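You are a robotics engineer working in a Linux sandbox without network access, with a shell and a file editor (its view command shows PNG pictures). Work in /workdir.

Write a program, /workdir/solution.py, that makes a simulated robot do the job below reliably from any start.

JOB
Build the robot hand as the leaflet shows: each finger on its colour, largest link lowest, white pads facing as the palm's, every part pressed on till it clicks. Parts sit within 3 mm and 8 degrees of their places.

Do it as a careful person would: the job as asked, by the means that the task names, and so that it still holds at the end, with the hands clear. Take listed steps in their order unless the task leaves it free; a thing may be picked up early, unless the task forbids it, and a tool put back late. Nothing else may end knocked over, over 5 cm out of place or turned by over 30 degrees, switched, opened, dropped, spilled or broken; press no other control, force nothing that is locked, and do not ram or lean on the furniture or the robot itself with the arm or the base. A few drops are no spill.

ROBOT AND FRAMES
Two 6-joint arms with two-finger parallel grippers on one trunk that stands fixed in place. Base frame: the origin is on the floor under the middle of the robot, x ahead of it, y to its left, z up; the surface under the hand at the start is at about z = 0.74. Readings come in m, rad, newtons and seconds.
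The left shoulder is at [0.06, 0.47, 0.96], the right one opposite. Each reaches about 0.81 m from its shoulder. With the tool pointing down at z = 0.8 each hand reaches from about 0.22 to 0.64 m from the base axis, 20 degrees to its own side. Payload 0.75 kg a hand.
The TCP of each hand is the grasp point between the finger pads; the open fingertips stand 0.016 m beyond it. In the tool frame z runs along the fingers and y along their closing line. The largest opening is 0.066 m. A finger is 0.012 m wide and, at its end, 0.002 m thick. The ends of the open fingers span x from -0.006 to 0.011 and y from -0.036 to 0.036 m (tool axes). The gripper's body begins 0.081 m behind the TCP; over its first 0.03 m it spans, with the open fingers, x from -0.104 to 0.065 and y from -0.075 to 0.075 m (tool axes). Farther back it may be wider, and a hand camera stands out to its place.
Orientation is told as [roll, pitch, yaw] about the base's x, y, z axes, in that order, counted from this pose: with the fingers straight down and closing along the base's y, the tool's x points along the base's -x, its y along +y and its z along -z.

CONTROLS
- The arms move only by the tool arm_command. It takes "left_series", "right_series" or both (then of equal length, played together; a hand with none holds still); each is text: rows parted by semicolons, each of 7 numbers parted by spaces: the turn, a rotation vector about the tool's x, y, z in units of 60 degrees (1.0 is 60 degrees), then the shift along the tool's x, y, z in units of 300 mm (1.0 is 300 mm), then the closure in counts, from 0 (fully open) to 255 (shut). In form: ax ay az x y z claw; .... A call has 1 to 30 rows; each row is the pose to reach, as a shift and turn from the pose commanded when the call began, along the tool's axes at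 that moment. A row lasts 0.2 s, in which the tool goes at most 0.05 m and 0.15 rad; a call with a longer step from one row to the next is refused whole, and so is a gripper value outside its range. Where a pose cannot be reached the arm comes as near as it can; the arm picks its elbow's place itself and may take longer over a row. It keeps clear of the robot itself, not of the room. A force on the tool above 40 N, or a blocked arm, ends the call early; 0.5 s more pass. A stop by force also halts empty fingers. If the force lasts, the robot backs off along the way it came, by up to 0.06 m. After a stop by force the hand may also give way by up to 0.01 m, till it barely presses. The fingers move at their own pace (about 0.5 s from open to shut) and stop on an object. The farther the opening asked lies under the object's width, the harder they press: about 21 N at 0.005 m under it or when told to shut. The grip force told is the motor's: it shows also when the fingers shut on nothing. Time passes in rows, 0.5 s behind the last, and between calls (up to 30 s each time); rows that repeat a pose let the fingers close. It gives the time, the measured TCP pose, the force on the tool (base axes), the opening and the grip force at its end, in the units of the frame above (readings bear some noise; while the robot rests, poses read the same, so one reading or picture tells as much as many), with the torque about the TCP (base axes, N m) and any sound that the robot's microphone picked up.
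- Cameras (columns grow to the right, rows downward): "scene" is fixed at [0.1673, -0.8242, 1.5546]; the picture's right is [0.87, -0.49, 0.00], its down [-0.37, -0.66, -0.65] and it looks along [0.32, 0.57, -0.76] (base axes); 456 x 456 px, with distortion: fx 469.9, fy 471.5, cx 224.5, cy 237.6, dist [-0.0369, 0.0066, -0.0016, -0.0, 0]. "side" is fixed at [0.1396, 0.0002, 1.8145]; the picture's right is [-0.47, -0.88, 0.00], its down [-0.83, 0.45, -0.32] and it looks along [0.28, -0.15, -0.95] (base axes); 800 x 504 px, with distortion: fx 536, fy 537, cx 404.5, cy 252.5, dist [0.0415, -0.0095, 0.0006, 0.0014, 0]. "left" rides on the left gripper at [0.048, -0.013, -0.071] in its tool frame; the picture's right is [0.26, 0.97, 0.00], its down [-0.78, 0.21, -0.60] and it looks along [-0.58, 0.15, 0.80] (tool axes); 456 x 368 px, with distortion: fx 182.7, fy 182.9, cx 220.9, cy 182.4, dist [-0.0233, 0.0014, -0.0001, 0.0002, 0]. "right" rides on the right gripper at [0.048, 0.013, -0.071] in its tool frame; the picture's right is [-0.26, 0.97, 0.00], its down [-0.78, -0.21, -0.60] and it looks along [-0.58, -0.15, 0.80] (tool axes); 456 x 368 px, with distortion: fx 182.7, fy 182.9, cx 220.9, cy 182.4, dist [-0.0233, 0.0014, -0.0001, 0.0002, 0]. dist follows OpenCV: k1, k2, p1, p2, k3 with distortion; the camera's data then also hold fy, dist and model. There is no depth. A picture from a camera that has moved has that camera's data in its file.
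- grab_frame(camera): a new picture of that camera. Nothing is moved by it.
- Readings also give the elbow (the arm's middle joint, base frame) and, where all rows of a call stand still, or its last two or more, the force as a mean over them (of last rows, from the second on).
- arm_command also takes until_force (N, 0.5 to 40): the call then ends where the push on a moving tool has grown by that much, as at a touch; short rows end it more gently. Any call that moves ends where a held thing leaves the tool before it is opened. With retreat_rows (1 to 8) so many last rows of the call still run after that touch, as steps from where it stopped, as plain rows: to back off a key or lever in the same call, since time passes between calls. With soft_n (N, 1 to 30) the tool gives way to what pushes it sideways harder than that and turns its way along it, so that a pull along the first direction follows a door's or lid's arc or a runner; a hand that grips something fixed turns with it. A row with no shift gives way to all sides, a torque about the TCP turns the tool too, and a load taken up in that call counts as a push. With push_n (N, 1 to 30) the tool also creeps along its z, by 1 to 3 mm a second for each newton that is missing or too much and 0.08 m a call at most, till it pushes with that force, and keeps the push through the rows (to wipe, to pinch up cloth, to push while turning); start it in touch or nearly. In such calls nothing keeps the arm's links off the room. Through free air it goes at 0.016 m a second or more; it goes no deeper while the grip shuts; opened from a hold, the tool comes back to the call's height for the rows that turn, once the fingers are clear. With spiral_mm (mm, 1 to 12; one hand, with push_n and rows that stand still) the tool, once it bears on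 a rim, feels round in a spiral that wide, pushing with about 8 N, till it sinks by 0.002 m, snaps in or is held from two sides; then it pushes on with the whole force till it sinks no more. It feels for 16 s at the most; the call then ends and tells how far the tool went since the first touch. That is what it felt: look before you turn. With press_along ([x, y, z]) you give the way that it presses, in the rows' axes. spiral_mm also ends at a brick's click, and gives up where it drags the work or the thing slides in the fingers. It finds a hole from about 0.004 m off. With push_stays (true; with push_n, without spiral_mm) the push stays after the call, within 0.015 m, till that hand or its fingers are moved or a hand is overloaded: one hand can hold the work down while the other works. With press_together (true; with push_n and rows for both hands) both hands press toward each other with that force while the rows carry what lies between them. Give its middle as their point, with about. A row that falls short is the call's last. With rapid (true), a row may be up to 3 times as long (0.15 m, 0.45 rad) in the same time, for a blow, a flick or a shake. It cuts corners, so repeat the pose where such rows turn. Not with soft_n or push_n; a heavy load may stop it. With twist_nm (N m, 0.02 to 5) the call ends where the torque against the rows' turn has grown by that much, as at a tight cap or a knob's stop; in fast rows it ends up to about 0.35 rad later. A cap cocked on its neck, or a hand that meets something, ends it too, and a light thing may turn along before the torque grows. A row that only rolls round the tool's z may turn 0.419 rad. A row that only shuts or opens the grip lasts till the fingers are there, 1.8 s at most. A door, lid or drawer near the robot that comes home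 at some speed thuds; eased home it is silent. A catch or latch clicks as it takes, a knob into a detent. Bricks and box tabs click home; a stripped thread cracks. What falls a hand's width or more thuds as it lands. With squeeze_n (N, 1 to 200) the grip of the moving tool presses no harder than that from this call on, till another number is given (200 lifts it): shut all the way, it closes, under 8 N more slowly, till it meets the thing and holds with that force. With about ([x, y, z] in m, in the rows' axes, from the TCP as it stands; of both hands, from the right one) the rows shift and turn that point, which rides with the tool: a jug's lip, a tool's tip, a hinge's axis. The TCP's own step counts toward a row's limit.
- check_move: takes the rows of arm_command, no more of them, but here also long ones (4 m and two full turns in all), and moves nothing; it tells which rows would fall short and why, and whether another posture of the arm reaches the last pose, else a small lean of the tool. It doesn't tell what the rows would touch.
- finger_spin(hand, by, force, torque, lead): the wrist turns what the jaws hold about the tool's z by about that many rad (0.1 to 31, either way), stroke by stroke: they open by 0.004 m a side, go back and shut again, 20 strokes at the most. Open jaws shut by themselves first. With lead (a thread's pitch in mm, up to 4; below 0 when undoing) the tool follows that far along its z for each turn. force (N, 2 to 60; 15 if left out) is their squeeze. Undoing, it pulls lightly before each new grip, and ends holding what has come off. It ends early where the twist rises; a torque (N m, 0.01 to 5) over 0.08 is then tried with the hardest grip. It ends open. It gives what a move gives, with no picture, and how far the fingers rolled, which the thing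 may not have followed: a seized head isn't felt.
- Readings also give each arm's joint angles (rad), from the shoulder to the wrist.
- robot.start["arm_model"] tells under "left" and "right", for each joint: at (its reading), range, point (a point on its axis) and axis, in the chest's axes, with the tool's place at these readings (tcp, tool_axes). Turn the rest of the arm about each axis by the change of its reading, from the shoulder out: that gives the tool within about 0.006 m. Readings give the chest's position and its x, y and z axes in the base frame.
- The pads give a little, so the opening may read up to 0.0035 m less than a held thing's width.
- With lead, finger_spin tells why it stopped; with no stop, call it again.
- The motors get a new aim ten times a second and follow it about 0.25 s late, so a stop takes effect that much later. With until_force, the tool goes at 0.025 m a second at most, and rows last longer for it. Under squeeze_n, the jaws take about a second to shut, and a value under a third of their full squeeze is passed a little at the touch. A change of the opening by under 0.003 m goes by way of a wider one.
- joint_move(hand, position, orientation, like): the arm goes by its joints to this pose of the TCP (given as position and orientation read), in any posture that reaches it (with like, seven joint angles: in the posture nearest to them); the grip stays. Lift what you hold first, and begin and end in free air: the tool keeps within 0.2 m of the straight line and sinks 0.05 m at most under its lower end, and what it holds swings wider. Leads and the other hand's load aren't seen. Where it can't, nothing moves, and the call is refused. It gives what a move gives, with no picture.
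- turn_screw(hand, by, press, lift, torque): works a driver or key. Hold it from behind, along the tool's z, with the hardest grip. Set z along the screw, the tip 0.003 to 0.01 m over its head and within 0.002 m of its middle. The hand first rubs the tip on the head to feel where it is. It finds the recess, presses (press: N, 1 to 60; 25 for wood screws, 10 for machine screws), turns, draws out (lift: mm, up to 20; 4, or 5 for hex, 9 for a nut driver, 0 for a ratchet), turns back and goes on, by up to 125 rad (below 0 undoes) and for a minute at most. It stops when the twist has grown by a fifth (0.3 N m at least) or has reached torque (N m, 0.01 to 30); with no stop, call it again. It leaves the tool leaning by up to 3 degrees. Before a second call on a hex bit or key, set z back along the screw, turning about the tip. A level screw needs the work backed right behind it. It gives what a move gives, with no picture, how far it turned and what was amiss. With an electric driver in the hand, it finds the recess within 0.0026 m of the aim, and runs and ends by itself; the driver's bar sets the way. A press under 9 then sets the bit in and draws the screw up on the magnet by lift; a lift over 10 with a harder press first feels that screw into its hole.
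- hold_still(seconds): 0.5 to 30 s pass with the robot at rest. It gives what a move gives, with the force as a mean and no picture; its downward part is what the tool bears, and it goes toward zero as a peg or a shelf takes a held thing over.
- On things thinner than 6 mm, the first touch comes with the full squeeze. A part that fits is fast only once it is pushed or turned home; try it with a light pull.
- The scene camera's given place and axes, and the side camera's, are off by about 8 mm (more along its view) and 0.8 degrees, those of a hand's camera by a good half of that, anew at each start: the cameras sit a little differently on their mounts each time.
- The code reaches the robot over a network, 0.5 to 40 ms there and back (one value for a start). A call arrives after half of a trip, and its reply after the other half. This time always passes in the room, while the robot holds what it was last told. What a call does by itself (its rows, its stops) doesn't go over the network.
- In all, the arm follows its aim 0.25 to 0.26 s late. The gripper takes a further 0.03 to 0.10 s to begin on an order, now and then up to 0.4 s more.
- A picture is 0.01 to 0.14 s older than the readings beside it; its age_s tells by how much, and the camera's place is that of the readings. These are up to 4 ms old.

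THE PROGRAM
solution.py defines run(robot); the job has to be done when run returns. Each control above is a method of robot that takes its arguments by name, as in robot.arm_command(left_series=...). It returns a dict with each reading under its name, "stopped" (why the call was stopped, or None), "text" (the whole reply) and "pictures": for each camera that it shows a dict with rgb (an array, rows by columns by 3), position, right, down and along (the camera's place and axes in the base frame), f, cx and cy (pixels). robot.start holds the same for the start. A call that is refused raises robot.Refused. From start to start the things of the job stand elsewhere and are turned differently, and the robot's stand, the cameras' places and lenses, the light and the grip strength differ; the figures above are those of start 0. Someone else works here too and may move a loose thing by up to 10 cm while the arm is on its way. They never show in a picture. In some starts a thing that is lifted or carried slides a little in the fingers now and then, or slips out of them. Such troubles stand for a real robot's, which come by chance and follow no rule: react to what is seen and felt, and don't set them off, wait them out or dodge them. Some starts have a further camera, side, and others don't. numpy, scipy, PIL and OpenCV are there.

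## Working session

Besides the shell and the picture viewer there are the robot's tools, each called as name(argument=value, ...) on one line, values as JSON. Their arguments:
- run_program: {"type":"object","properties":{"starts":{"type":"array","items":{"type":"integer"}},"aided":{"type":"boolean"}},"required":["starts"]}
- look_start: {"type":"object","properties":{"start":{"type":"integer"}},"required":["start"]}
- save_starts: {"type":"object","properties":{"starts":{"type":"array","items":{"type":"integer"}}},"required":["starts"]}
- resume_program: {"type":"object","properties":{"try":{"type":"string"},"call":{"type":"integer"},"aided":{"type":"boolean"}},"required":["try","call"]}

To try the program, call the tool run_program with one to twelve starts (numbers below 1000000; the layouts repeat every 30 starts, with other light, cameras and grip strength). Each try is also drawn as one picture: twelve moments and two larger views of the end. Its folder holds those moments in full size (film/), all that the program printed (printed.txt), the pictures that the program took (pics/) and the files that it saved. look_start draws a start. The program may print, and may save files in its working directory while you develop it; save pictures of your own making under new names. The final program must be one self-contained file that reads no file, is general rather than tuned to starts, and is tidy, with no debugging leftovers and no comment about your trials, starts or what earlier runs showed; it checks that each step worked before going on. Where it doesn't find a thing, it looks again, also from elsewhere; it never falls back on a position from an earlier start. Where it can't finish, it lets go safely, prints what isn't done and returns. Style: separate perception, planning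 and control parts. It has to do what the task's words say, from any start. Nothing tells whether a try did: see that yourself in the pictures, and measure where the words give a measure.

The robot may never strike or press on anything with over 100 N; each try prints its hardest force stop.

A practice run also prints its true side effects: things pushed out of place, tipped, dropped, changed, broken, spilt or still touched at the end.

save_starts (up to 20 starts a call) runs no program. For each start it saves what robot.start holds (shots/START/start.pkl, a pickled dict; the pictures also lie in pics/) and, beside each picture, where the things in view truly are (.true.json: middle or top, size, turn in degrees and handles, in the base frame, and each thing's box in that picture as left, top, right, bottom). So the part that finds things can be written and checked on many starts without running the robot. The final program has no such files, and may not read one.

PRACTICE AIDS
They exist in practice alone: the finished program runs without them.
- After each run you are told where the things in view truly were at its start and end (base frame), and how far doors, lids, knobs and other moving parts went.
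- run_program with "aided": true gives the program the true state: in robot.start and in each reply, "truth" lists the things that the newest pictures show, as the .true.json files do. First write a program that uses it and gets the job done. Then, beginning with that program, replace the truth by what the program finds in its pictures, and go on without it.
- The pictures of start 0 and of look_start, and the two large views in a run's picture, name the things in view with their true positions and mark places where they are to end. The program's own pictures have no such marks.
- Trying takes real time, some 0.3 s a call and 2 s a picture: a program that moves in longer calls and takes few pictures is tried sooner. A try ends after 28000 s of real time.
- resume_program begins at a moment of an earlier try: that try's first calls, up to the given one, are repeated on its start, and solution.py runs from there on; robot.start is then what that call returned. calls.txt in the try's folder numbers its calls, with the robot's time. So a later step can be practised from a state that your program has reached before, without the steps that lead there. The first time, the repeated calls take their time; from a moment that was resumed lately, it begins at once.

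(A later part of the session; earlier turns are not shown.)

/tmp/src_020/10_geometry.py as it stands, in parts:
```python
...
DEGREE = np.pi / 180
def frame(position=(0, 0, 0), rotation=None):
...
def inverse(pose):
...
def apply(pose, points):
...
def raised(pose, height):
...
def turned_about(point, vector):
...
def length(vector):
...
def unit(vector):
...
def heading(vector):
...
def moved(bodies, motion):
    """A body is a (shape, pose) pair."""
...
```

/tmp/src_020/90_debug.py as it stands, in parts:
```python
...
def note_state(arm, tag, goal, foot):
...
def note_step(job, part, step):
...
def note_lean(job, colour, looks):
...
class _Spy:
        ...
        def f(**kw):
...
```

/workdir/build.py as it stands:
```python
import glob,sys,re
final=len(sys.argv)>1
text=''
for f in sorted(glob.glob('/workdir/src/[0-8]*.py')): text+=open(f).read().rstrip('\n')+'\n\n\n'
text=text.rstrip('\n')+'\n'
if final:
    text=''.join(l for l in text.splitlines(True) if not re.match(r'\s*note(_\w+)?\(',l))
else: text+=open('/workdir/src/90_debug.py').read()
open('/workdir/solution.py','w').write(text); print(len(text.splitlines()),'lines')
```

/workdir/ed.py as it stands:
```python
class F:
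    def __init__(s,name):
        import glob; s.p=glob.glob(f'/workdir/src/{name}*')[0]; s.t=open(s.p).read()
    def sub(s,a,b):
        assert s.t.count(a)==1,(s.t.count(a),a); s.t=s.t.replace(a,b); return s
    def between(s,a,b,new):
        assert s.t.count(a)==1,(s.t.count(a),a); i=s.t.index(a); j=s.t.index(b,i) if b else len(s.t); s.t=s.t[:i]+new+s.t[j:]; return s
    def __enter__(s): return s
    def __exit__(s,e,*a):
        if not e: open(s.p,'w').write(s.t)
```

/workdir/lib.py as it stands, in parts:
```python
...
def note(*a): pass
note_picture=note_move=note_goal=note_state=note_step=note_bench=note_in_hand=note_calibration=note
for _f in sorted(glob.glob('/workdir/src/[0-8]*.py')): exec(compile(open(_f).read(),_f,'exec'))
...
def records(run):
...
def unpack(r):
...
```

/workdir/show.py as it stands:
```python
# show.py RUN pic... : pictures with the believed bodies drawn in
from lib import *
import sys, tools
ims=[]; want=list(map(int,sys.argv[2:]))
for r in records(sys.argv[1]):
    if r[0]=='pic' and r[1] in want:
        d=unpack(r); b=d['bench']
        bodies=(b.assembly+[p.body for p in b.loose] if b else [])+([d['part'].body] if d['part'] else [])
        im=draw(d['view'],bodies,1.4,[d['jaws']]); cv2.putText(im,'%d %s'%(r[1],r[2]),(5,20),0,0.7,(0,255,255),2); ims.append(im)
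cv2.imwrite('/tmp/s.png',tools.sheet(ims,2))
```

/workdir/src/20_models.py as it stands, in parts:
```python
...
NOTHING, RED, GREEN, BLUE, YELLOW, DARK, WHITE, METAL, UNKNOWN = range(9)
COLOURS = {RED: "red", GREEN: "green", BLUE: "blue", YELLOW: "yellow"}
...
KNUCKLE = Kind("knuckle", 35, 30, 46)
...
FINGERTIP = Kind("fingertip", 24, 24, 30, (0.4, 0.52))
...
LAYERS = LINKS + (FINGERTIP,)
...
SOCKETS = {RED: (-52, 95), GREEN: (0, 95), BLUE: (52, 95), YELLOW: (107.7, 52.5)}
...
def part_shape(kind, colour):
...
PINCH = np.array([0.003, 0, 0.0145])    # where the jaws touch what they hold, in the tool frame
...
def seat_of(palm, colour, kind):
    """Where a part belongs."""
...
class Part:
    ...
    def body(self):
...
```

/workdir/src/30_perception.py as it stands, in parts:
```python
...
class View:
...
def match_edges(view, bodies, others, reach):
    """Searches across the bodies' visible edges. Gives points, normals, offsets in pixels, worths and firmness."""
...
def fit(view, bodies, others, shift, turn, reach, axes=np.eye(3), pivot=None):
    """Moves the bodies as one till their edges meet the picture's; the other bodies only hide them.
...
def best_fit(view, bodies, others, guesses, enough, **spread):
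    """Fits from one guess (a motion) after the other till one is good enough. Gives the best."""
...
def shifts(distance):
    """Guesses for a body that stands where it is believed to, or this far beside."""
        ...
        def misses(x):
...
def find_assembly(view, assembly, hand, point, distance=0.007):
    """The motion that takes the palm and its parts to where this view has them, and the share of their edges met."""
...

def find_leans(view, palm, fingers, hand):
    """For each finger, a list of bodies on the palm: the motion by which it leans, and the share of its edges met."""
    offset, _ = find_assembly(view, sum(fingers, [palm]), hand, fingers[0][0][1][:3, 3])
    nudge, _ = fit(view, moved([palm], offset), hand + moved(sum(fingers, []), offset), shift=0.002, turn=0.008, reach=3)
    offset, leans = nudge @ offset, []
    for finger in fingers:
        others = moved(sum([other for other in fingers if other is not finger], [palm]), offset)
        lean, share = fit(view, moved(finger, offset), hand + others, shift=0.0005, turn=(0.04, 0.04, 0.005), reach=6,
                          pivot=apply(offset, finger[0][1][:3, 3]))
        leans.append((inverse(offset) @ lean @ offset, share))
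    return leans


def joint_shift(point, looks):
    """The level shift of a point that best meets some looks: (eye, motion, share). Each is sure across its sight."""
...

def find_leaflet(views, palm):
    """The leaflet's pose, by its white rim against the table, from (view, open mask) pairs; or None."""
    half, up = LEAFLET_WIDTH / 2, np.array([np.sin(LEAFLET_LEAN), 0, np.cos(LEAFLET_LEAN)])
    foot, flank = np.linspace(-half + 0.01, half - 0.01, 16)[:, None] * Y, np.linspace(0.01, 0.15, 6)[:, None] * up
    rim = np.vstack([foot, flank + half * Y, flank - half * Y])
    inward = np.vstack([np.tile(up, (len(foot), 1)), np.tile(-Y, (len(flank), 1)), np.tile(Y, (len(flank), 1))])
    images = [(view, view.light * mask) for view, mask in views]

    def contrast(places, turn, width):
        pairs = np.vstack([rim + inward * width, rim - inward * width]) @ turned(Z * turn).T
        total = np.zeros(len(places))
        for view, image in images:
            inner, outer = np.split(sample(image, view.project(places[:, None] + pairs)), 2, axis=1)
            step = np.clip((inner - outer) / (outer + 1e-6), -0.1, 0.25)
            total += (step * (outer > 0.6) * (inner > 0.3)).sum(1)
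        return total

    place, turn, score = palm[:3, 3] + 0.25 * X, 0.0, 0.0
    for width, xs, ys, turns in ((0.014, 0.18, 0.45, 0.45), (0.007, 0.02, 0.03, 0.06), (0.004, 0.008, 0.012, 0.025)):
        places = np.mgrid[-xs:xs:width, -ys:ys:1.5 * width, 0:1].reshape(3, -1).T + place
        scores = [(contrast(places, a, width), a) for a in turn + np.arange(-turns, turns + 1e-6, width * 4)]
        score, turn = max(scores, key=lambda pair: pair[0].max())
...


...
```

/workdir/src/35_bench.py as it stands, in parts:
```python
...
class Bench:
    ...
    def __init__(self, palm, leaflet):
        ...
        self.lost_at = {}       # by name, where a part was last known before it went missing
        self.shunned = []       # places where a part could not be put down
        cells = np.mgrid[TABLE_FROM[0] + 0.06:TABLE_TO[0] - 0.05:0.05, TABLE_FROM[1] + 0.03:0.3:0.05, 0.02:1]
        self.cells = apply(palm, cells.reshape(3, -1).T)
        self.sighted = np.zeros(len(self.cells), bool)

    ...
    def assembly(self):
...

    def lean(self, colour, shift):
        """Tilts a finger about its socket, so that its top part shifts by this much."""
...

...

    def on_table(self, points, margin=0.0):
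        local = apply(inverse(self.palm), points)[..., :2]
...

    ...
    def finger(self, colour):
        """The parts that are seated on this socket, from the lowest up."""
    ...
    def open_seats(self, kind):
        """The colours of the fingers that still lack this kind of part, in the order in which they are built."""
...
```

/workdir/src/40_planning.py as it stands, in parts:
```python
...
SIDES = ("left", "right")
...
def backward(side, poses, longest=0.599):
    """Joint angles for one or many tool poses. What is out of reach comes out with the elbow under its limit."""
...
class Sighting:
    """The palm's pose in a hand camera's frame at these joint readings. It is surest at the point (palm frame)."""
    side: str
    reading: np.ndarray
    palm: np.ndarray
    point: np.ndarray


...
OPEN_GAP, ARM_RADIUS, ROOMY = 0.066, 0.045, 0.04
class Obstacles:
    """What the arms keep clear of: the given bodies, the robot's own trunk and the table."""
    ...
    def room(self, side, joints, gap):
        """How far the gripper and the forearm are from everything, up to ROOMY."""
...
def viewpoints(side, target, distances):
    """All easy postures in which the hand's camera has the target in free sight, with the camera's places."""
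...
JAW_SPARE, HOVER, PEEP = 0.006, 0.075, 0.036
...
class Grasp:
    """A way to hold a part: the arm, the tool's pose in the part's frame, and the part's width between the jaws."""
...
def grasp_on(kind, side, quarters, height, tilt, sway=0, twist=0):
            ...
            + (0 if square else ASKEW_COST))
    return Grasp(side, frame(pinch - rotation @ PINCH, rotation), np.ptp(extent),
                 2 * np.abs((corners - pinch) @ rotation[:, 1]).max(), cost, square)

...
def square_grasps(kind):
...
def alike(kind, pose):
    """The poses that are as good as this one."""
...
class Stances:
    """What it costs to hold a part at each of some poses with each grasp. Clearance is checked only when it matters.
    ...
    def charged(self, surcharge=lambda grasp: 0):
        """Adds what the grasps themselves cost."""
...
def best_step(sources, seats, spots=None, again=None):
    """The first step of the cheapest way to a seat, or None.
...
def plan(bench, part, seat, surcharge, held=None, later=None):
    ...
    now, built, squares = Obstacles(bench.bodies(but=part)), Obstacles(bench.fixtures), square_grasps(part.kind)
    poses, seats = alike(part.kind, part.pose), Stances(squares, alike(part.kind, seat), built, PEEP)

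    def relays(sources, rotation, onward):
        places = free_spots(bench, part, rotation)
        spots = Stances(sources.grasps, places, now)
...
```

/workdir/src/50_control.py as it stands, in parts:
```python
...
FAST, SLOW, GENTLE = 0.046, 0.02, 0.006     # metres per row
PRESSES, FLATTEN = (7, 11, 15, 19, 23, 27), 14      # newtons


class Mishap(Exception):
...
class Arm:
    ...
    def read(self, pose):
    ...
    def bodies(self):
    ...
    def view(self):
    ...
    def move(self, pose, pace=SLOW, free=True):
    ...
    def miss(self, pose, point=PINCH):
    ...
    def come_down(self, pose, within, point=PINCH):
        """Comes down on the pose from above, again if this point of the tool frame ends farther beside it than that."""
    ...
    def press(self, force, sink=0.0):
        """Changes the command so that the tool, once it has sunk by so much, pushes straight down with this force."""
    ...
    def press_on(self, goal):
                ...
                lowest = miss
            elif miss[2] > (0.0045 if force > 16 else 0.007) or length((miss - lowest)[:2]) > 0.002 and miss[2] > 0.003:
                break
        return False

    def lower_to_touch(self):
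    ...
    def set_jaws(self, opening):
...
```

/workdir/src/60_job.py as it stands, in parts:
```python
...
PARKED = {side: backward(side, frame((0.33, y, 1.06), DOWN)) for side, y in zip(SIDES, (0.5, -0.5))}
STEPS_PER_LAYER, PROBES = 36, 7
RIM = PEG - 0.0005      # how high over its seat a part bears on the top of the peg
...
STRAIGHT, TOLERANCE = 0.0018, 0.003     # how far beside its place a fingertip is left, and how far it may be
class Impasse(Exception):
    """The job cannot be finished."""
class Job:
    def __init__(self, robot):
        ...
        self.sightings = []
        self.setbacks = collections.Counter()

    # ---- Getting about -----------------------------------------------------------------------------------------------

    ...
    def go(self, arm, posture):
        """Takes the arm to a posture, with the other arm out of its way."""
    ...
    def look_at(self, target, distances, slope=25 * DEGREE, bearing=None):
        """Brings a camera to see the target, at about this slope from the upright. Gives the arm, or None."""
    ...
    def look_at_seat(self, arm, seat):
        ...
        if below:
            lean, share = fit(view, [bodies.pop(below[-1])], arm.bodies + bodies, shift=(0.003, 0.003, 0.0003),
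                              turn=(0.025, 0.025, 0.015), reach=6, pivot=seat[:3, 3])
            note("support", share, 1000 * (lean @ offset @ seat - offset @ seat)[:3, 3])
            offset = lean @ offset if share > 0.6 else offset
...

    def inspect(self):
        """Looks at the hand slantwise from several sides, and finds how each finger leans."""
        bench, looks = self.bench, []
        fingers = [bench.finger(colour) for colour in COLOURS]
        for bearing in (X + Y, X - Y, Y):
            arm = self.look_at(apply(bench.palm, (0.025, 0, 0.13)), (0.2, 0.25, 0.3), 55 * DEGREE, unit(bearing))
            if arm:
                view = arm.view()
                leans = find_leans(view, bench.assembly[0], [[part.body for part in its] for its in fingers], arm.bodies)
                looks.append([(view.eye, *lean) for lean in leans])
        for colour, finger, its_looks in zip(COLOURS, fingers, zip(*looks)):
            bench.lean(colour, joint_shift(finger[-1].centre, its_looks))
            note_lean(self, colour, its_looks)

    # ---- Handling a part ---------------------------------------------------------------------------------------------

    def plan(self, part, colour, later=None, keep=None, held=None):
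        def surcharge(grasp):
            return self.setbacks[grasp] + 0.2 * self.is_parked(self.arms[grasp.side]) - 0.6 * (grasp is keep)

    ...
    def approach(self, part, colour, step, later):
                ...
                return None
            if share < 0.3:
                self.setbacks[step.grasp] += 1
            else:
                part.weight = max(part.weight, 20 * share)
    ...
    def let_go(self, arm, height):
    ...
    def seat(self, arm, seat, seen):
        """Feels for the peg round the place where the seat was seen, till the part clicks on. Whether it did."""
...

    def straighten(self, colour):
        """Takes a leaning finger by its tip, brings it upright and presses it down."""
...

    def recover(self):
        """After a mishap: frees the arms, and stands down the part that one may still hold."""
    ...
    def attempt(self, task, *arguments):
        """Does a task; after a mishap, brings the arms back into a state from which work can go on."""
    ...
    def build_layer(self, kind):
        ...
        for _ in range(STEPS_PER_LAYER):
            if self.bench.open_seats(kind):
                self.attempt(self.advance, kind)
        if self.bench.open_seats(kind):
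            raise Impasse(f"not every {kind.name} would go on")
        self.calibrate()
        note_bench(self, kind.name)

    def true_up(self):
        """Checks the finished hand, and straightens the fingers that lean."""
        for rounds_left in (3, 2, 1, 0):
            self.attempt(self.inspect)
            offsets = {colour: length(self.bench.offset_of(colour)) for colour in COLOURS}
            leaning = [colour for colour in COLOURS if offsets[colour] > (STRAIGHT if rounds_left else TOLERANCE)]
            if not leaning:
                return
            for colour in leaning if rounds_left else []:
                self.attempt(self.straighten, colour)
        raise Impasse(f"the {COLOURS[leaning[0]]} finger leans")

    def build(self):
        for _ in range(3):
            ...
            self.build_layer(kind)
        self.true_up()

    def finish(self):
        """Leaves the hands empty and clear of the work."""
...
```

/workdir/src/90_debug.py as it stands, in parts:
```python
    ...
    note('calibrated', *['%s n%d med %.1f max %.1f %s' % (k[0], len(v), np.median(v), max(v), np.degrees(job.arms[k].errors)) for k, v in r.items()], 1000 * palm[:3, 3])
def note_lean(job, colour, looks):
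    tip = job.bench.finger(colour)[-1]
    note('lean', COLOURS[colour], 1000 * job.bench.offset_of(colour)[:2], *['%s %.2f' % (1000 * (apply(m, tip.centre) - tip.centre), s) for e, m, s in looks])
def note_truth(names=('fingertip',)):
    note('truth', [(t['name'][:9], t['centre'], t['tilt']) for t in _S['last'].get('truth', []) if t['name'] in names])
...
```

```bash
cd /workdir && cat > t80.py <<'E'
from lib import *
import sys,glob,re
np.set_printoptions(linewidth=220,suppress=True,precision=1)
def measure(v,b,c,n,hand,nom):
    fin=nom[c][:n]; rest=sum([f[:len(b.finger(k))] for k,f in nom.items() if k!=c],[b.assembly[0]])
    top=apply(fin[-1][1],fin[-1][0].centre)
    o,s0=find_assembly(v,rest+fin,hand,top,0.005)
    nn,_=fit(v,moved(rest,o),hand+moved(fin,o),shift=0.002,turn=0.008,reach=3,pivot=apply(o,top)); o=nn@o
    m,s=fit(v,moved(fin,o),hand+moved(rest,o),shift=0.0005,turn=(0.04,0.04,0.005),reach=6,pivot=apply(o,fin[0][1][:3,3]))
    m2,s2=fit(v,moved(fin[-2:],m@o),hand+moved(rest,o)+moved(fin[:-2],m@o),shift=(0.001,0.001,0.0003),turn=(0.04,0.04,0.01),reach=3,pivot=apply(m@o,fin[-2][1][:3,3]))
    return top,(v.eye,inverse(o)@m@o,s),(v.eye,inverse(o)@m2@m@o,s2)
def truth_of(truth,c,n):
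    kn=[np.array(t['centre']) for t in truth if 'green knuckle' in t['name']]
    g=kn[-1][:2]-(0.0025,0); palm=np.array([min((.375,.425,.475),key=lambda x:abs(x-g[0])),round(g[1]*200)/200])
    want=palm-(0,SOCKETS[c][0]/1000)+((-0.001,0) if n==3 else (0,0))
    tips=[np.array(t['centre']) for t in truth if ('tip' if n==4 else 'short') in t['name'] and length(np.array(t['centre'][:2])-want)<.02 and t['centre'][2]>.87]
    return 1000*(tips[-1][:2]-want) if tips else None
out=[]
for run in sys.argv[2:]:
    R=records(run); recs={r[1]:r for r in R if r[0]=='pic'}; known=[]
    if sys.argv[1]=='grip':
        tag=None
        for r in R:
            if r[0]=='tag': tag=r[1]
            if r[0]=='pic':
                known+=[t for t in r[-1] if 'green knuckle' in t['name']]
                t,tag=tag,None
                if t!='relaxed': continue
                d=unpack(r); b=d['bench']; at=apply(d['tool'],PINCH)
                c=min(COLOURS,key=lambda c:length((seat_of(b.palm,c,KNUCKLE)[:3,3]-at)[:2])); n=len(b.finger(c))
                if n<3 or at[2]<.86: continue
                nom={c:[(part_shape(k,c if k is not FINGERTIP else WHITE),seat_of(b.palm,c,k)) for k in LAYERS] for c in COLOURS}
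                tr=truth_of(known+r[-1],c,n)
                if tr is None: continue
                top,*ms=measure(d['view'],b,c,n,[d['jaws']],nom)
                est=[1000*(apply(m,top)-top)[:2] for _,m,_ in ms]
                print(run,r[1],r[2][0],COLOURS[c][0],n,'true',tr,*est,'%.2f %.2f'%(ms[0][2],ms[1][2]),flush=True); out.append([tr,*est])
    else:
        for e in sorted({int(x) for x in re.findall(r' p(\d+) lean ',open(f'runs/{run}/log.txt').read())})[:2]:
            ds=[unpack(recs[n]) for n in (e-2,e-1,e)]; b=ds[0]['bench']
            nom={c:[(part_shape(k,c if k is not FINGERTIP else WHITE),seat_of(b.palm,c,k)) for k in LAYERS] for c in COLOURS}
            for c in COLOURS:
                tr=truth_of([t for d in ds for t in d['truth']],c,4)
                if tr is None: continue
                M=[measure(d['view'],b,c,4,[d['jaws']],nom) for d in ds]
                est=[1000*joint_shift(M[0][0],[m[i] for m in M])[:2] for i in (1,2)]
                if length(tr)>1.3: print(run,e,COLOURS[c][0],'true',tr,*est,flush=True)
                out.append([tr,*est])
A=np.array(out)
for i in (1,2):
    e=A[:,i]-A[:,0]; print(i,len(e),e.mean(0).round(2).tolist(),e.std(0).round(2).tolist(),np.abs(e).max(0))
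E
(OMP_NUM_THREADS=1 python t80.py grip 022_start9 022_start29 022_start2 > /tmp/a.txt 2>&1 &) ; OMP_NUM_THREADS=1 python t80.py insp 020_start3 020_start13 020_start29 022_start9 022_start29 022_start2 > /tmp/b.txt 2>&1; sleep 5; cat /tmp/a.txt /tmp/b.txt
```

```text
022_start9 112 r y 3 true [ 0.  -0.3] [-0.1 -0.5] [-0.1 -0.3] 0.83 0.84
022_start9 124 r b 3 true [ 0. -1.] [-0.2 -0. ] [-0.2 -0. ] 0.87 0.86
022_start9 134 r g 3 true [-1.  0.] [-0.7 -0.1] [-0.8 -0.2] 0.67 0.66
022_start9 144 r r 3 true [1. 1.] [0.2 0.5] [0.1 0.5] 0.70 0.72
022_start9 153 r y 4 true [ 0.  -0.3] [-0.  -0.2] [ 0.  -0.2] 0.92 0.90
022_start9 164 r b 4 true [1. 0.] [0.7 0. ] [ 0.8 -0.4] 0.85 0.85
022_start9 173 r g 4 true [0. 0.] [-0.9 -0.6] [-0.8 -0.5] 0.87 0.81
022_start9 183 l r 4 true [ 1. -3.] [ 0.6 -1.6] [ 0.7 -1.6] 0.88 0.90
022_start9 189 r r 4 true [ 0. -2.] [ 0.1 -0.7] [ 0.2 -0.7] 0.80 0.91
022_start9 195 r b 4 true [ 0. -1.] [-0.   0.1] [0.  0.1] 0.83 0.90
022_start29 114 r y 3 true [ 0.  -1.3] [-0.1 -2. ] [-0.  -1.9] 0.84 0.86
022_start29 130 r b 3 true [ 0. -0.] [-0.4 -0.7] [-0.4 -0.7] 0.78 0.74
022_start29 141 r g 3 true [0. 0.] [-0.  1.] [0.  1.1] 0.76 0.81
022_start29 151 r r 3 true [0. 2.] [0.3 3. ] [0.2 3. ] 0.85 0.91
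022_start29 160 r y 4 true [ 0.  -0.3] [ 0.3 -0.3] [-0.2 -0.3] 0.84 0.85
022_start29 170 r b 4 true [ 0. -0.] [0.4 0.3] [0.4 0.3] 0.86 0.91
022_start29 180 l g 4 true [-1.  3.] [-0.9  0.8] [-0.9  0.8] 0.90 0.95
022_start29 192 l r 4 true [ 0. -1.] [-0.2 -1.3] [-0.2 -1.4] 0.93 0.96
022_start29 198 r g 4 true [-1.  1.] [-0.9  1.9] [-0.9  2.2] 0.70 0.89
022_start2 139 r y 3 true [ 0.  -0.3] [0.1 0.7] [0.1 0.7] 0.82 0.90
022_start2 149 r b 3 true [0. 1.] [0.9 1.1] [1.  1.1] 0.93 0.92
022_start2 158 r g 3 true [0. 0.] [ 0.3 -0.4] [ 0.3 -0.3] 0.92 0.94
022_start2 167 r r 3 true [ 0. -1.] [0.  0.2] [-0.1  0.1] 0.85 0.86
022_start2 181 r y 4 true [2.  2.7] [2.3 1.3] [2.5 1.3] 0.84 0.72
022_start2 193 r b 4 true [0. 0.] [-0.5 -0.9] [-0.4 -0.8] 0.90 0.93
022_start2 203 l g 4 true [ 1. -1.] [ 1.  -0.1] [ 1.  -0.1] 0.79 0.87
022_start2 285 l r 4 true [ 1. -3.] [ 0.8 -1.7] [ 0.9 -1.8] 0.88 0.90
022_start2 291 l r 4 true [-2.  1.] [-1.4  0. ] [-1.3 -0.1] 0.87 0.89
1 28 [-0.01, 0.14] [0.38, 0.92] [0.9 2.2]
2 28 [-0.0, 0.13] [0.39, 0.92] [1.  2.2]
020_start3 81 b true [1. 1.] [0.5 1.7] [0.5 1.8]
020_start13 78 g true [ 0. -2.] [-0.3 -1.9] [-0.3 -1.9]
020_start29 79 r true [ 1. -1.] [1.5 0.1] [ 1.4 -0.1]
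022_start9 187 r true [ 0. -2.] [ 0.3 -1.5] [ 0.2 -1.5]
022_start29 196 g true [-1.  3.] [-0.4  2.8] [-0.5  2.9]
022_start29 202 g true [-1.  1.] [-0.9  1.1] [-1.1  1.3]
022_start2 289 r true [ 0. -3.] [ 0.9 -1.1] [ 0.8 -1.5]
022_start2 289 y true [1.  1.7] [1.4 1.1] [1.2 1.2]
1 36 [-0.01, 0.14] [0.51, 0.6] [1.5 1.9]
2 36 [-0.1, 0.11] [0.48, 0.58] [1.2 1.5]
```

```bash
cd /workdir && cat > t81.py <<'E'
from lib import *
import sys
for run,pics,y in (('022_start29',(173,174,175,176,177,178,179,180,181,196,197,198,199,202),'green'),('022_start9',(177,178,179,180,181,182,183,184,187),'red'),('022_start2',(283,284,285,286,289),'red')):
    tag=None
    for r in records(run):
        if r[0]=='tag': tag=(r[1],np.round(r[3],0).tolist())
        if r[0]=='pic':
            if r[1] in pics:
                ts=[t for t in r[-1] if y in t['name']]
                ts+=[t for t in r[-1] if 'tip' in t['name'] and ts and length(np.array(t['centre'][:2])-ts[-1]['centre'][:2])<.02 and t['centre'][2]>.9]
                print(run[-2:],r[1],tag,*['%s t%d'%([round(1000*x) for x in t['centre']],t['tilt']) for t in ts])
            tag=None
E
OMP_NUM_THREADS=1 python t81.py; awk '{split($4,a,"p"); if (a[2]>=172 && a[2]<=181) print}' runs/022_start29/log.txt | cut -c1-150
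```

```text
29 173 None [427, -60, 863] t0 [427, -60, 904] t0 [424, -60, 935] t0 [424, -60, 993] t1
29 174 ('above', [4.0, -6.0, 2.0]) [427, -60, 863] t0 [427, -60, 904] t0 [424, -60, 935] t0 [424, -58, 976] t0
29 175 ('on peg', [1.0, -1.0, -1.0]) [427, -60, 864] t0 [427, -60, 905] t1 [423, -59, 935] t1 [424, -59, 966] t1
29 176 ('press 7 False', [2.0, -4.0, 6.0]) [427, -60, 864] t1 [427, -59, 905] t2 [423, -58, 935] t2 [424, -58, 962] t1
29 177 ('press 11 False', [2.0, -0.0, 11.0]) [427, -60, 864] t1 [427, -59, 905] t2 [423, -58, 935] t2 [424, -58, 961] t1
29 178 ('press 15 True', [-2.0, 1.0, 15.0]) [427, -60, 864] t1 [427, -59, 905] t2 [424, -58, 935] t2 [424, -57, 957] t1
29 179 ('flatten', [3.0, -5.0, 15.0]) [427, -60, 864] t1 [427, -59, 905] t2 [423, -58, 935] t2 [424, -57, 957] t2
29 180 ('relaxed', [0.0, -1.0, -3.0]) [427, -60, 864] t1 [427, -59, 905] t2 [423, -58, 935] t2 [424, -57, 957] t2
29 181 ('open', [-0.0, -1.0, -1.0]) [427, -60, 864] t1 [427, -59, 905] t2 [424, -58, 935] t2 [424, -57, 957] t2
29 196 None [427, -60, 864] t1 [427, -59, 905] t2 [424, -58, 935] t2 [424, -57, 957] t2
29 197 None [427, -60, 864] t1 [427, -59, 905] t2 [424, -58, 935] t2 [424, -57, 957] t2
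29 198 ('relaxed', [0.0, 1.0, 0.0]) [427, -60, 864] t1 [427, -60, 905] t1 [423, -59, 935] t1 [424, -59, 957] t2
29 199 ('open', [1.0, 1.0, -1.0]) [427, -60, 864] t1 [427, -60, 905] t1 [423, -59, 935] t1 [424, -59, 957] t2
29 202 None [427, -60, 864] t1 [427, -60, 905] t1 [423, -59, 935] t1 [424, -59, 957] t2
t9 177 ('above', [-0.0, 0.0, 2.0]) [478, -58, 864] t1 [478, -57, 905] t1 [475, -57, 936] t1 [476, -58, 971] t0
t9 178 ('on peg', [-0.0, 1.0, 3.0]) [478, -58, 864] t1 [478, -58, 905] t1 [475, -59, 936] t2 [477, -59, 965] t0
t9 179 ('press 7 False', [2.0, -1.0, 11.0]) [478, -58, 864] t1 [479, -59, 905] t1 [476, -60, 935] t3 [478, -60, 962] t0
t9 180 ('press 11 False', [-0.0, -2.0, 12.0]) [478, -58, 864] t2 [479, -59, 905] t2 [477, -59, 935] t4 [479, -60, 961] t1
t9 181 ('press 15 True', [-2.0, 1.0, 12.0]) [478, -59, 864] t1 [478, -59, 905] t2 [476, -60, 935] t2 [477, -61, 957] t2
t9 182 ('flatten', [2.0, -0.0, 16.0]) [478, -59, 864] t1 [478, -60, 905] t2 [475, -61, 935] t2 [476, -61, 957] t2
t9 183 ('relaxed', [-2.0, 4.0, -2.0]) [478, -59, 864] t1 [478, -59, 905] t1 [474, -60, 935] t2 [476, -61, 957] t2
t9 184 ('open', [-2.0, 3.0, -0.0]) [478, -59, 864] t1 [478, -59, 905] t1 [474, -60, 935] t1 [475, -60, 957] t1
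t9 187 None [478, -59, 864] t1 [478, -59, 905] t1 [474, -60, 935] t1 [475, -60, 957] t1
t2 283 ('press 15 True', [1.0, -1.0, 15.0]) [478, 42, 864] t1 [479, 41, 905] t2 [476, 41, 935] t2 [477, 40, 957] t1
t2 284 ('flatten', [-0.0, 1.0, 11.0]) [478, 42, 864] t1 [478, 41, 905] t2 [475, 40, 935] t2 [476, 40, 957] t1
t2 285 ('relaxed', [-4.0, 4.0, -1.0]) [478, 41, 864] t1 [478, 40, 905] t2 [475, 39, 935] t2 [476, 39, 957] t1
t2 286 ('open', [-4.0, 3.0, -1.0]) [478, 42, 864] t1 [478, 41, 905] t2 [474, 40, 935] t2 [475, 39, 958] t1
t2 289 None [478, 42, 864] t1 [478, 41, 905] t2 [474, 40, 935] t2 [475, 39, 958] t1
1138 790.0 c500 p172 STEP fingertip left final cost 1.3 face 0 tilt -30 h 16 [331.3 342.4 754.9]  upright [0. 0. 0. 0.]
1141 794.0 c503 p172    grip [-0.8  0.  -0.5] [0.1 0.2 0.3] F [ 0.5 -0.4  1.1]
1157 803.8 c507 p173 assembly 0.74 [-0.1  1.8  1.8] [-0.8 -0.3 -0.1]
1157 803.8 c507 p173 in hand 0.77 [-0.1  0.2 -0. ] [-0.  0. -0.] gap 22.4
1157 803.8 c507 p173 support 0.65 [ 0.  -0.5 -0.1]
1166 811.0 c509 p173    above [-0.5 -0.8 17.5] [-0.2 -0.1 -0.3] F [ 3.8 -6.5  1.6]
1169 812.3 c511 p174    on peg [-0.5 -0.7  8.1] [-0.3 -0.2 -0.3] F [ 1.1 -1.  -0.6]
1172 814.1 c513 p175    press 7 False [-0.2 -0.   4. ] [-0.5 -0.2  0.1] F [ 1.9 -3.6  5.7]
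1175 815.6 c515 p176    press 11 False [-0.2 -0.   2.5] [-0.6 -0.4 -0.1] F [ 1.5 -0.4 10.9]
1180 817.2 c517 p177   reply ['heard: snap']
1180 817.2 c517 p177    press 15 True [ 0.3  0.6 -1.4] [-0.4 -0.3  0. ] F [-1.7  0.9 14.8]
1184 818.6 c519 p178    flatten [-0.1  0.4 -1.4] [-0.5 -0.2  0.2] F [ 3.4 -4.9 15.4]
```

```bash
cd /workdir && cat > t82.py <<'E'
from lib import *
import sys,re
np.set_printoptions(linewidth=220,suppress=True,precision=0)
for run in ('020_start1','020_start7','020_start13','022_start2','022_start29'):
    recs={r[1]:r for r in records(run) if r[0]=='pic'}
    e=int(re.findall(r' p(\d+) lean ',open(f'runs/{run}/log.txt').read())[0])
    o=[]
    for n in (e-2,e-1,e):
        d=unpack(recs[n]); s=d['view'].eye-apply(d['bench'].palm,(0.025,0,0.13)); o.append('%s az%.0f sl%.0f d%.0f'%(d['side'][0],np.degrees(heading(s)),np.degrees(np.arccos(unit(s)[2])),1000*length(s)))
    b=d['bench']; t=apply(b.palm,(0.025,0,0.13)); obs=Obstacles(b.bodies()); c=collections.Counter()
    for side in SIDES:
        P,E=viewpoints(side,t,(0.16,0.2,0.25))
        for p,eye in zip(P,E):
            s=unit(eye-t)
            if np.arccos(s[2])>0.7 and obs.room(side,p,OPEN_GAP)>0.025: c[int(round(np.degrees(heading(s))/30))*30%360]+=1
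    print(run,1000*b.palm[:2,3],o,sorted(c.items()))
E
OMP_NUM_THREADS=1 python t82.py;  OMP_NUM_THREADS=1 python show.py 022_start2 287 288 289
```

```text
020_start1 [478. -57.] ['r az-138 sl45 d253', 'l az162 sl64 d202', 'l az126 sl45 d246'] [(90, 15), (120, 17), (150, 13), (180, 62), (210, 19), (270, 21)]
020_start7 [ 481. -113.] ['r az-143 sl45 d241', 'l az158 sl65 d209', 'l az123 sl45 d256'] [(90, 12), (120, 15), (150, 20), (180, 42), (210, 22), (240, 8), (270, 13)]
020_start13 [ 476. -113.] ['r az-139 sl45 d241', 'l az159 sl65 d207', 'l az124 sl46 d248'] [(90, 13), (120, 16), (150, 20), (180, 43), (210, 22), (240, 8), (270, 13)]
022_start2 [479. -17.] ['r az-134 sl45 d248', 'l az163 sl66 d209', 'r az-85 sl41 d249'] [(90, 16), (120, 15), (150, 14), (180, 64), (240, 16), (270, 20)]
022_start29 [426. -59.] ['r az-135 sl45 d254', 'l az158 sl64 d201', 'l az124 sl44 d249'] [(60, 3), (90, 13), (120, 15), (150, 26), (180, 45), (240, 16), (270, 20)]
```

View /tmp/s.png

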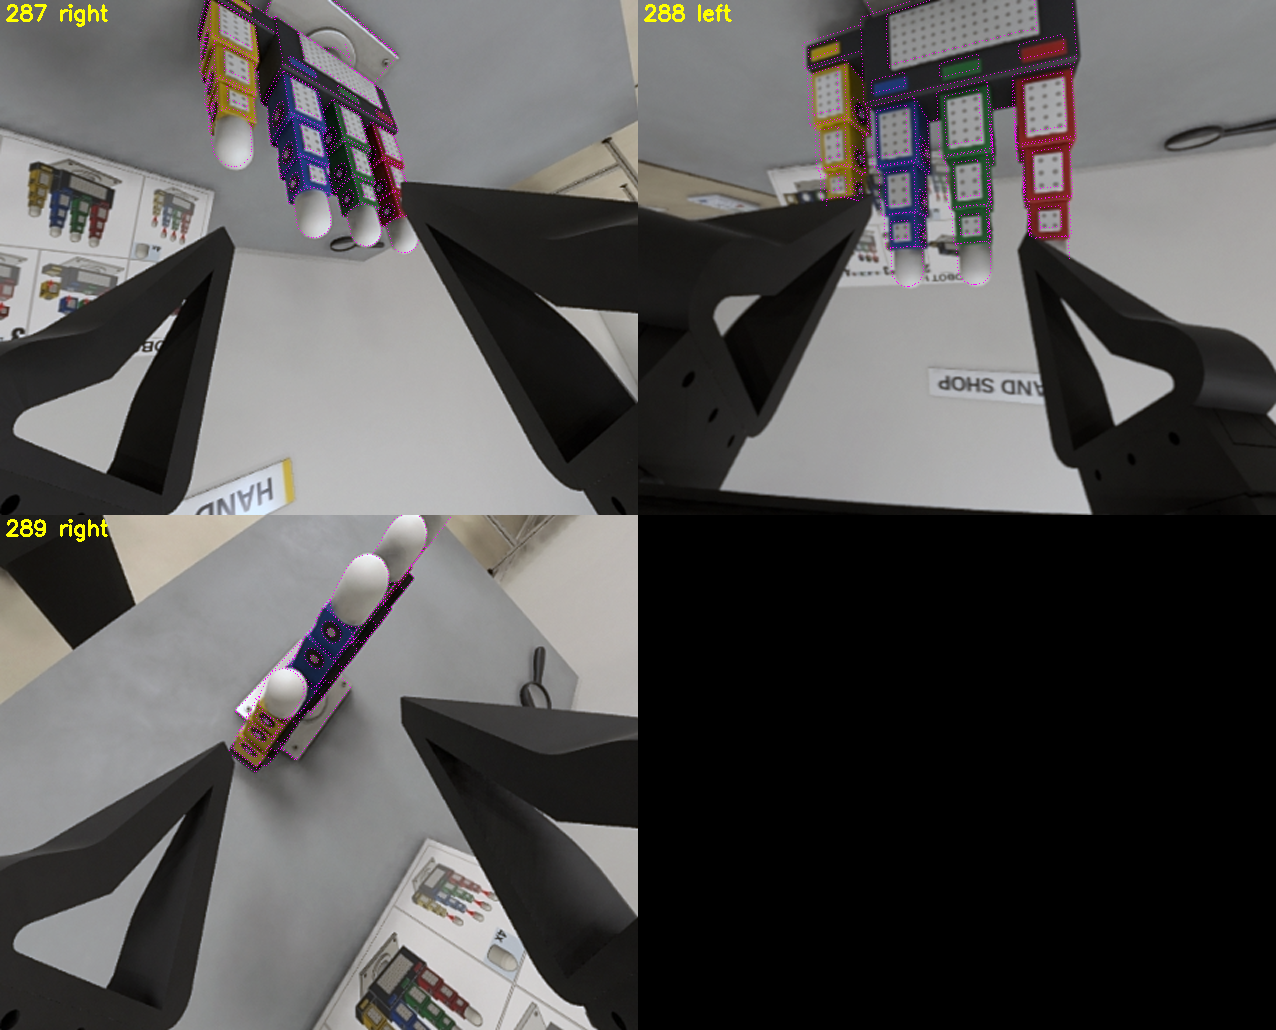

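```bash
cd /workdir && cp -r src /tmp/src_022 && cat > /tmp/e.py <<'E'
from ed import F
with F('30') as f:
    f.between('def find_leans(','def find_leaflet(','''def top_of(finger):
    """The middle of the top part of a finger, which is a list of bodies from the lowest up."""
    return apply(finger[-1][1], finger[-1][0].centre)


def leaning(finger, shift):
    """The motion that tilts a finger about its socket, so that its top part shifts by this much."""
    socket = finger[0][1][:3, 3]
    return turned_about(socket, np.cross(Z, shift) / (top_of(finger) - socket)[2])


def find_leans(view, palm, fingers, hand):
    """For each finger: the line of sight to its top, that top's shift beside all the rest, and the evidence for it."""
    whole, _ = find_assembly(view, sum(fingers, [palm]), hand, fingers[0][0][1][:3, 3])
    for finger in fingers:
        rest, top = sum([other for other in fingers if other is not finger], [palm]), top_of(finger)
        offset = fit(view, moved(rest, whole), hand + moved(finger, whole), shift=0.002, turn=0.008, reach=3)[0] @ whole
        finger, others = moved(finger, offset), hand + moved(rest, offset)
        socket = finger[0][1][:3, 3]
        lean, _ = best_fit(view, finger, others, [leaning(finger, guess[:3, 3]) for guess in shifts(0.01)], 0.55,
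                           shift=0.0005, turn=(0.04, 0.04, 0.005), reach=6, pivot=socket)
        matches, evidence = match_edges(view, moved(finger, lean), others, 2), 0.0
        if matches:
            points, _, offsets, worth, firmness = matches
            evidence = (worth * firmness * (np.abs(offsets) < 1) * ((points - socket)[:, 2] / 0.1) ** 2).sum()
        yield unit(top - view.eye), apply(inverse(offset) @ lean @ offset, top) - top, evidence


def joint_shift(looks):
    """The level shift that best meets some looks at a finger; each of them is sure across its line of sight."""
    weights, total = 0.3 * np.eye(2), np.zeros(2)
    for sight, shift, evidence in looks:
        weight = evidence * (np.eye(2) - 0.9 * np.outer(sight[:2], sight[:2]) / max(sight[:2] @ sight[:2], 0.3))
        weights, total = weights + weight, total + weight @ shift[:2]
    return np.append(np.linalg.solve(weights, total), 0)


''')
with F('35') as f:
    f.between('    def lean(self','    def on_table','')
    f.sub('''        self.shunned = []       # places where a part could not be put down
''','''        self.shunned = []       # places where a part could not be put down
        self.misses = collections.Counter()     # by arm and by way of holding, how often a part would not click on
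''')
with F('40') as f:
    f.sub('''    side: str
    tool: np.ndarray
    width: float
    span''','''    side: str
    way: tuple              # what it was planned as
    tool: np.ndarray
    width: float
    span''')
    f.sub('''    return Grasp(side, frame(pinch - rotation @ PINCH, rotation), np.ptp(extent),
                 2 * np.abs((corners - pinch) @ rotation[:, 1]).max(), cost, square)''','''    return Grasp(side, (kind, side, quarters, tilt, sway, twist), frame(pinch - rotation @ PINCH, rotation),
                 np.ptp(extent), 2 * np.abs((corners - pinch) @ rotation[:, 1]).max(), cost, square)''')
    f.sub('''built, PEEP)

    def relays''','''built, PEEP)
    seats.costs += [[bench.misses[grasp.side] + bench.misses[grasp.way]] for grasp in squares]

    def relays''')
with F('50') as f:
    f.sub('''            elif miss[2] > (0.0045 if force > 16 else 0.007) or length((miss - lowest)[:2]) > 0.002 and miss[2] > 0.003:
                break
        return False
''','''            elif miss[2] > (DETENT if force > 16 or length((miss - lowest)[:2]) > 0.002 else FUNNEL):
                break
        return False

    def press_at(self, pose):
        """With the jaws shut on something that yields: brings the tool to the pose and presses down there."""
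        aim = pose
        for _ in range(3):
            self.move(aim, GENTLE, free=False)
            self.press(FLATTEN)
            note_state(self, "pressed", pose, PINCH)
            beside = self.miss(pose) * (1, 1, 0)
            if length(beside) < 0.0008:
                return
            aim = frame(-0.7 * beside) @ aim
''')
    f.sub('''PRESSES, FLATTEN = (7, 11, 15, 19, 23, 27), 14      # newtons
''','''PRESSES, FLATTEN = (7, 11, 15, 19, 23, 27), 14      # newtons
FUNNEL, DETENT = 0.007, 0.0055      # under these heights a part has entered on its peg, and has come to its catch
''')
with F('60') as f:
    f.sub('STEPS_PER_LAYER, PROBES = 36, 7','STEPS_PER_LAYER, PROBES = 36, 5')
    f.sub('''        self.setbacks = collections.Counter()
''','''        self.setbacks = collections.Counter()
        self.jostled = False    # whether a finger may lean for having been pushed in vain
''')
    f.sub('''            lean, share = fit(view, [bodies.pop(below[-1])], arm.bodies + bodies, shift=(0.003, 0.003, 0.0003),
                              turn=(0.025, 0.025, 0.015), reach=6, pivot=seat[:3, 3])
''','''            lean, share = best_fit(view, [bodies.pop(below[-1])], arm.bodies + bodies, shifts(0.005), 0.6,
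                                   shift=(0.003, 0.003, 0.0003), turn=(0.025, 0.025, 0.015), reach=6, pivot=seat[:3, 3])
''')
    f.between('    def inspect(self):','    # ---- Handling a part','''    def inspect(self):
        """Looks at the hand slantwise from several sides. Gives, by colour, how far each finger's top is off."""
        bench, looks = self.bench, []
        fingers = {colour: [part.body for part in bench.finger(colour)] for colour in COLOURS if bench.finger(colour)}
        for bearing in (X + 1.3 * Y, X, X - 1.6 * Y):
            arm = self.look_at(apply(bench.palm, (0.025, 0, 0.15)), (0.2, 0.25, 0.3), 55 * DEGREE, unit(bearing))
            if arm:
                looks.append(list(find_leans(arm.view(), bench.assembly[0], list(fingers.values()), arm.bodies)))
        note_leans(fingers, looks)
        return {colour: joint_shift(its_looks) for colour, its_looks in zip(fingers, zip(*looks))}

''')
    f.sub('return self.setbacks[grasp] + 0.2','return self.setbacks[grasp.way] + 0.2')
    f.sub('''            if share < 0.3:
                self.setbacks[step.grasp] += 1''','''            if share < 0.3:
                self.setbacks[step.grasp.way] += 1''')
    f.sub('''                    self.setbacks[step.grasp] += 1
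                    arm.grasp.square = False''','''                    self.bench.misses.update([arm.side, arm.grasp.way])
                    arm.grasp.square, self.jostled = False, True''')
    f.sub('''                self.setbacks[step.grasp] += 1
                part.doubtful''','''                self.setbacks[step.grasp.way] += 1
                part.doubtful''')
    f.between('    def straighten(self','    def recover(self','''    def straighten(self, colour, shift):
        """Takes a finger whose top is off by this much, brings it upright and presses it down."""
        bench, top = self.bench, self.bench.finger(colour)[-1]
        finger = [part.body for part in bench.finger(colour)]
        rest = [body for body in bench.assembly if not any(body[1] is pose for _, pose in finger)]
        finger = moved(finger, leaning(finger, shift))
        others = Obstacles(rest + finger[:-1] + bench.bodies()[len(bench.assembly):])
        stances = Stances(square_grasps(top.kind), alike(top.kind, frame(shift) @ top.pose), others, PEEP)
        step = best_step(stances.charged(lambda grasp: self.setbacks[grasp.way]), stances)
        if step is None:
            return
        arm, grip = self.arms[step.grasp.side], step.source @ step.grasp.tool
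        note_step(self, top, step)
        self.setbacks[step.grasp.way] += 0.5
        arm.grasp, arm.opening = step.grasp, step.grasp.gap
        self.go(arm, backward(arm.side, raised(grip, PEEP)))
        offset, share = find_assembly(arm.view(), rest + finger, arm.bodies, top.centre)
        note("assembly", share, 1000 * (apply(offset, top.centre) - top.centre), 1000 * shift)
        grip = frame(apply(offset, top.centre) - top.centre) @ grip
        arm.come_down(grip, 0.0012)
        across = grip[:3, 1]
        goal = frame(across * (across @ (grip - arm.tool)[:3, 3]) - shift) @ arm.tool
        note_state(arm, "round", grip, PINCH)
        arm.set_jaws(0)
        if arm.gap > step.grasp.width - 0.0035:
            arm.press_at(goal)
        self.let_go(arm, PEEP)

''')
    f.sub('''            if self.bench.open_seats(kind):
                self.attempt(self.advance, kind)
''','''            if self.bench.open_seats(kind):
                self.attempt(self.advance, kind)
            if self.jostled and kind is not KNUCKLE:
                self.true_up()
''')
    f.between('    def true_up(self','    def build(self','''    def true_up(self):
        """Checks the hand, and straightens the fingers that lean. Gives the colours of those that are still off."""
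        self.jostled = False
        for rounds_left in (4, 3, 2, 1, 0):
            leans = self.attempt(self.inspect) or self.attempt(self.inspect) or {}
            off = [colour for colour in leans if length(leans[colour]) > (STRAIGHT if rounds_left else TOLERANCE)]
            if not off or not rounds_left:
                return off
            for colour in off:
                self.attempt(self.straighten, colour, leans[colour])

''')
    f.sub('''        self.true_up()

    def finish''','''        for colour in self.true_up():
            raise Impasse(f"the {COLOURS[colour]} finger leans")

    def finish''')
with F('90') as f:
    f.between('def note_lean(','def note_truth','''def note_leans(fingers, looks):
    for colour, its in zip(fingers, zip(*looks)):
        note('lean', COLOURS[colour], 1000 * joint_shift(its)[:2], *['az%.0f %s %.0f' % (np.degrees(heading(-v)), 1000 * s[:2], e) for v, s, e in its])
''')
E
python /tmp/e.py; sed -i 's/^note_picture=/note_leans=note_picture=/' lib.py
cat > t83.py <<'E'
from lib import *
import sys,re
np.set_printoptions(linewidth=220,suppress=True,precision=1)
exec(open('t80.py').read().split('def truth_of')[1].split('out=[]')[0].join(['def truth_of','']))
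out=[]
for run in sys.argv[1:]:
    recs={r[1]:r for r in records(run) if r[0]=='pic'}
    for e in sorted({int(x) for x in re.findall(r' p(\d+) lean ',open(f'runs/{run}/log.txt').read())})[:2]:
        ds=[unpack(recs[n]) for n in (e-2,e-1,e)]; b=ds[0]['bench']
        nom={c:[(part_shape(k,c if k is not FINGERTIP else WHITE),seat_of(b.palm,c,k)) for k in LAYERS] for c in COLOURS}
        looks=[list(find_leans(d['view'],b.assembly[0],list(nom.values()),[d['jaws']])) for d in ds]
        for c,its in zip(COLOURS,zip(*looks)):
            tr=truth_of([t for d in ds for t in d['truth']],c,4)
            if tr is None: continue
            est=1000*joint_shift(its)[:2]; out.append(est-tr)
            if length(tr)>1.3 or length(est-tr)>1.2: print(run,e,COLOURS[c][0],'true',tr,est,*['%s %.0f'%(1000*s[:2],e) for v,s,e in its],flush=True)
e=np.array(out); print(len(e),e.mean(0).round(2).tolist(),e.std(0).round(2).tolist(),np.abs(e).max(0))
E
(OMP_NUM_THREADS=1 python t83.py 020_start1 020_start5 020_start7 020_start11 020_start17 020_start21 020_start25 > /tmp/a.txt 2>&1 &) ; OMP_NUM_THREADS=1 python t83.py 020_start3 020_start13 020_start29 022_start9 022_start29 022_start2 > /tmp/b.txt 2>&1; sleep 5; cat /tmp/a.txt /tmp/b.txt
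```

```text
020_start1 64 r true [ 0. -1.] [0.4 0.2] [0.5 1.2] 27 [-0.2 -0.1] 106 [0.7 0.2] 124
020_start21 74 g true [ 1. -1.] [ 0.6 -0.7] [1.6 0.5] 72 [ 0.4 -0.6] 100 [ 1.1 -1.5] 85
28 [-0.11, 0.08] [0.39, 0.47] [1.  1.2]
020_start3 81 b true [1. 1.] [0.5 1.7] [1.3 2.7] 99 [1.4 1.1] 118 [0.4 1.6] 94
020_start13 78 g true [ 0. -2.] [-0.2 -1.9] [ 0.3 -1.3] 79 [ 0.1 -1.9] 104 [-0.2 -2.3] 85
020_start29 79 r true [ 1. -1.] [1.4 0.1] [2.1 0.7] 27 [ 0.6 -0. ] 103 [1.4 0.2] 137
020_start29 83 r true [1. 0.] [0.9 1.5] [1.6 2.1] 30 [-0.2  1.5] 108 [1.2 1.4] 138
020_start29 83 y true [ 0.  -0.3] [ 1.4 -0.2] [-0.  -0.9] 77 [0.1 1.1] 48 [1.4 1.2] 23
022_start9 187 r true [ 0. -2.] [ 0.4 -1.5] [ 0.8 -0.4] 26 [-0.1 -1.7] 97 [ 0.7 -1.6] 123
022_start29 196 g true [-1.  3.] [-0.4  2.8] [0.2 3.8] 72 [-0.   2.7] 113 [-0.2  2.4] 104
022_start29 202 g true [-1.  1.] [-1.   1.1] [-0.1  1.6] 102 [-0.5  0.9] 101 [-0.8  0.8] 99
022_start2 289 r true [ 0. -3.] [ 0.8 -1.4] [2.7 2.2] 52 [ 0.6 -1.7] 97 [ 0.7 -0.2] 11
022_start2 289 y true [1.  1.7] [1.4 1. ] [1.4 0.9] 101 [2. 1.] 56 [1.1 1. ] 81
36 [-0.02, 0.12] [0.51, 0.61] [1.4 1.6]
```

```bash
cd /workdir && python build.py && OMP_NUM_THREADS=1 timeout 500 python t29.py 2 9 2>&1 | tail -3 | cut -c1-200
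```

```text
2279 lines
2 worst 2.6 t 17  | [sh 14.8/inf 35* c9.9] l30> R0 R15 L30 R30 | R0 R15 R30 R42 | l15> R15 R30 R30 R42 | R0 R30 L30 l30> L30
9 worst 2.6 t 16  | l30> R0 R15 R15 R30 | R0 R0 R30 R15 | R0 l42> R15 R15 R15 | R0 R15 R42 L42
```

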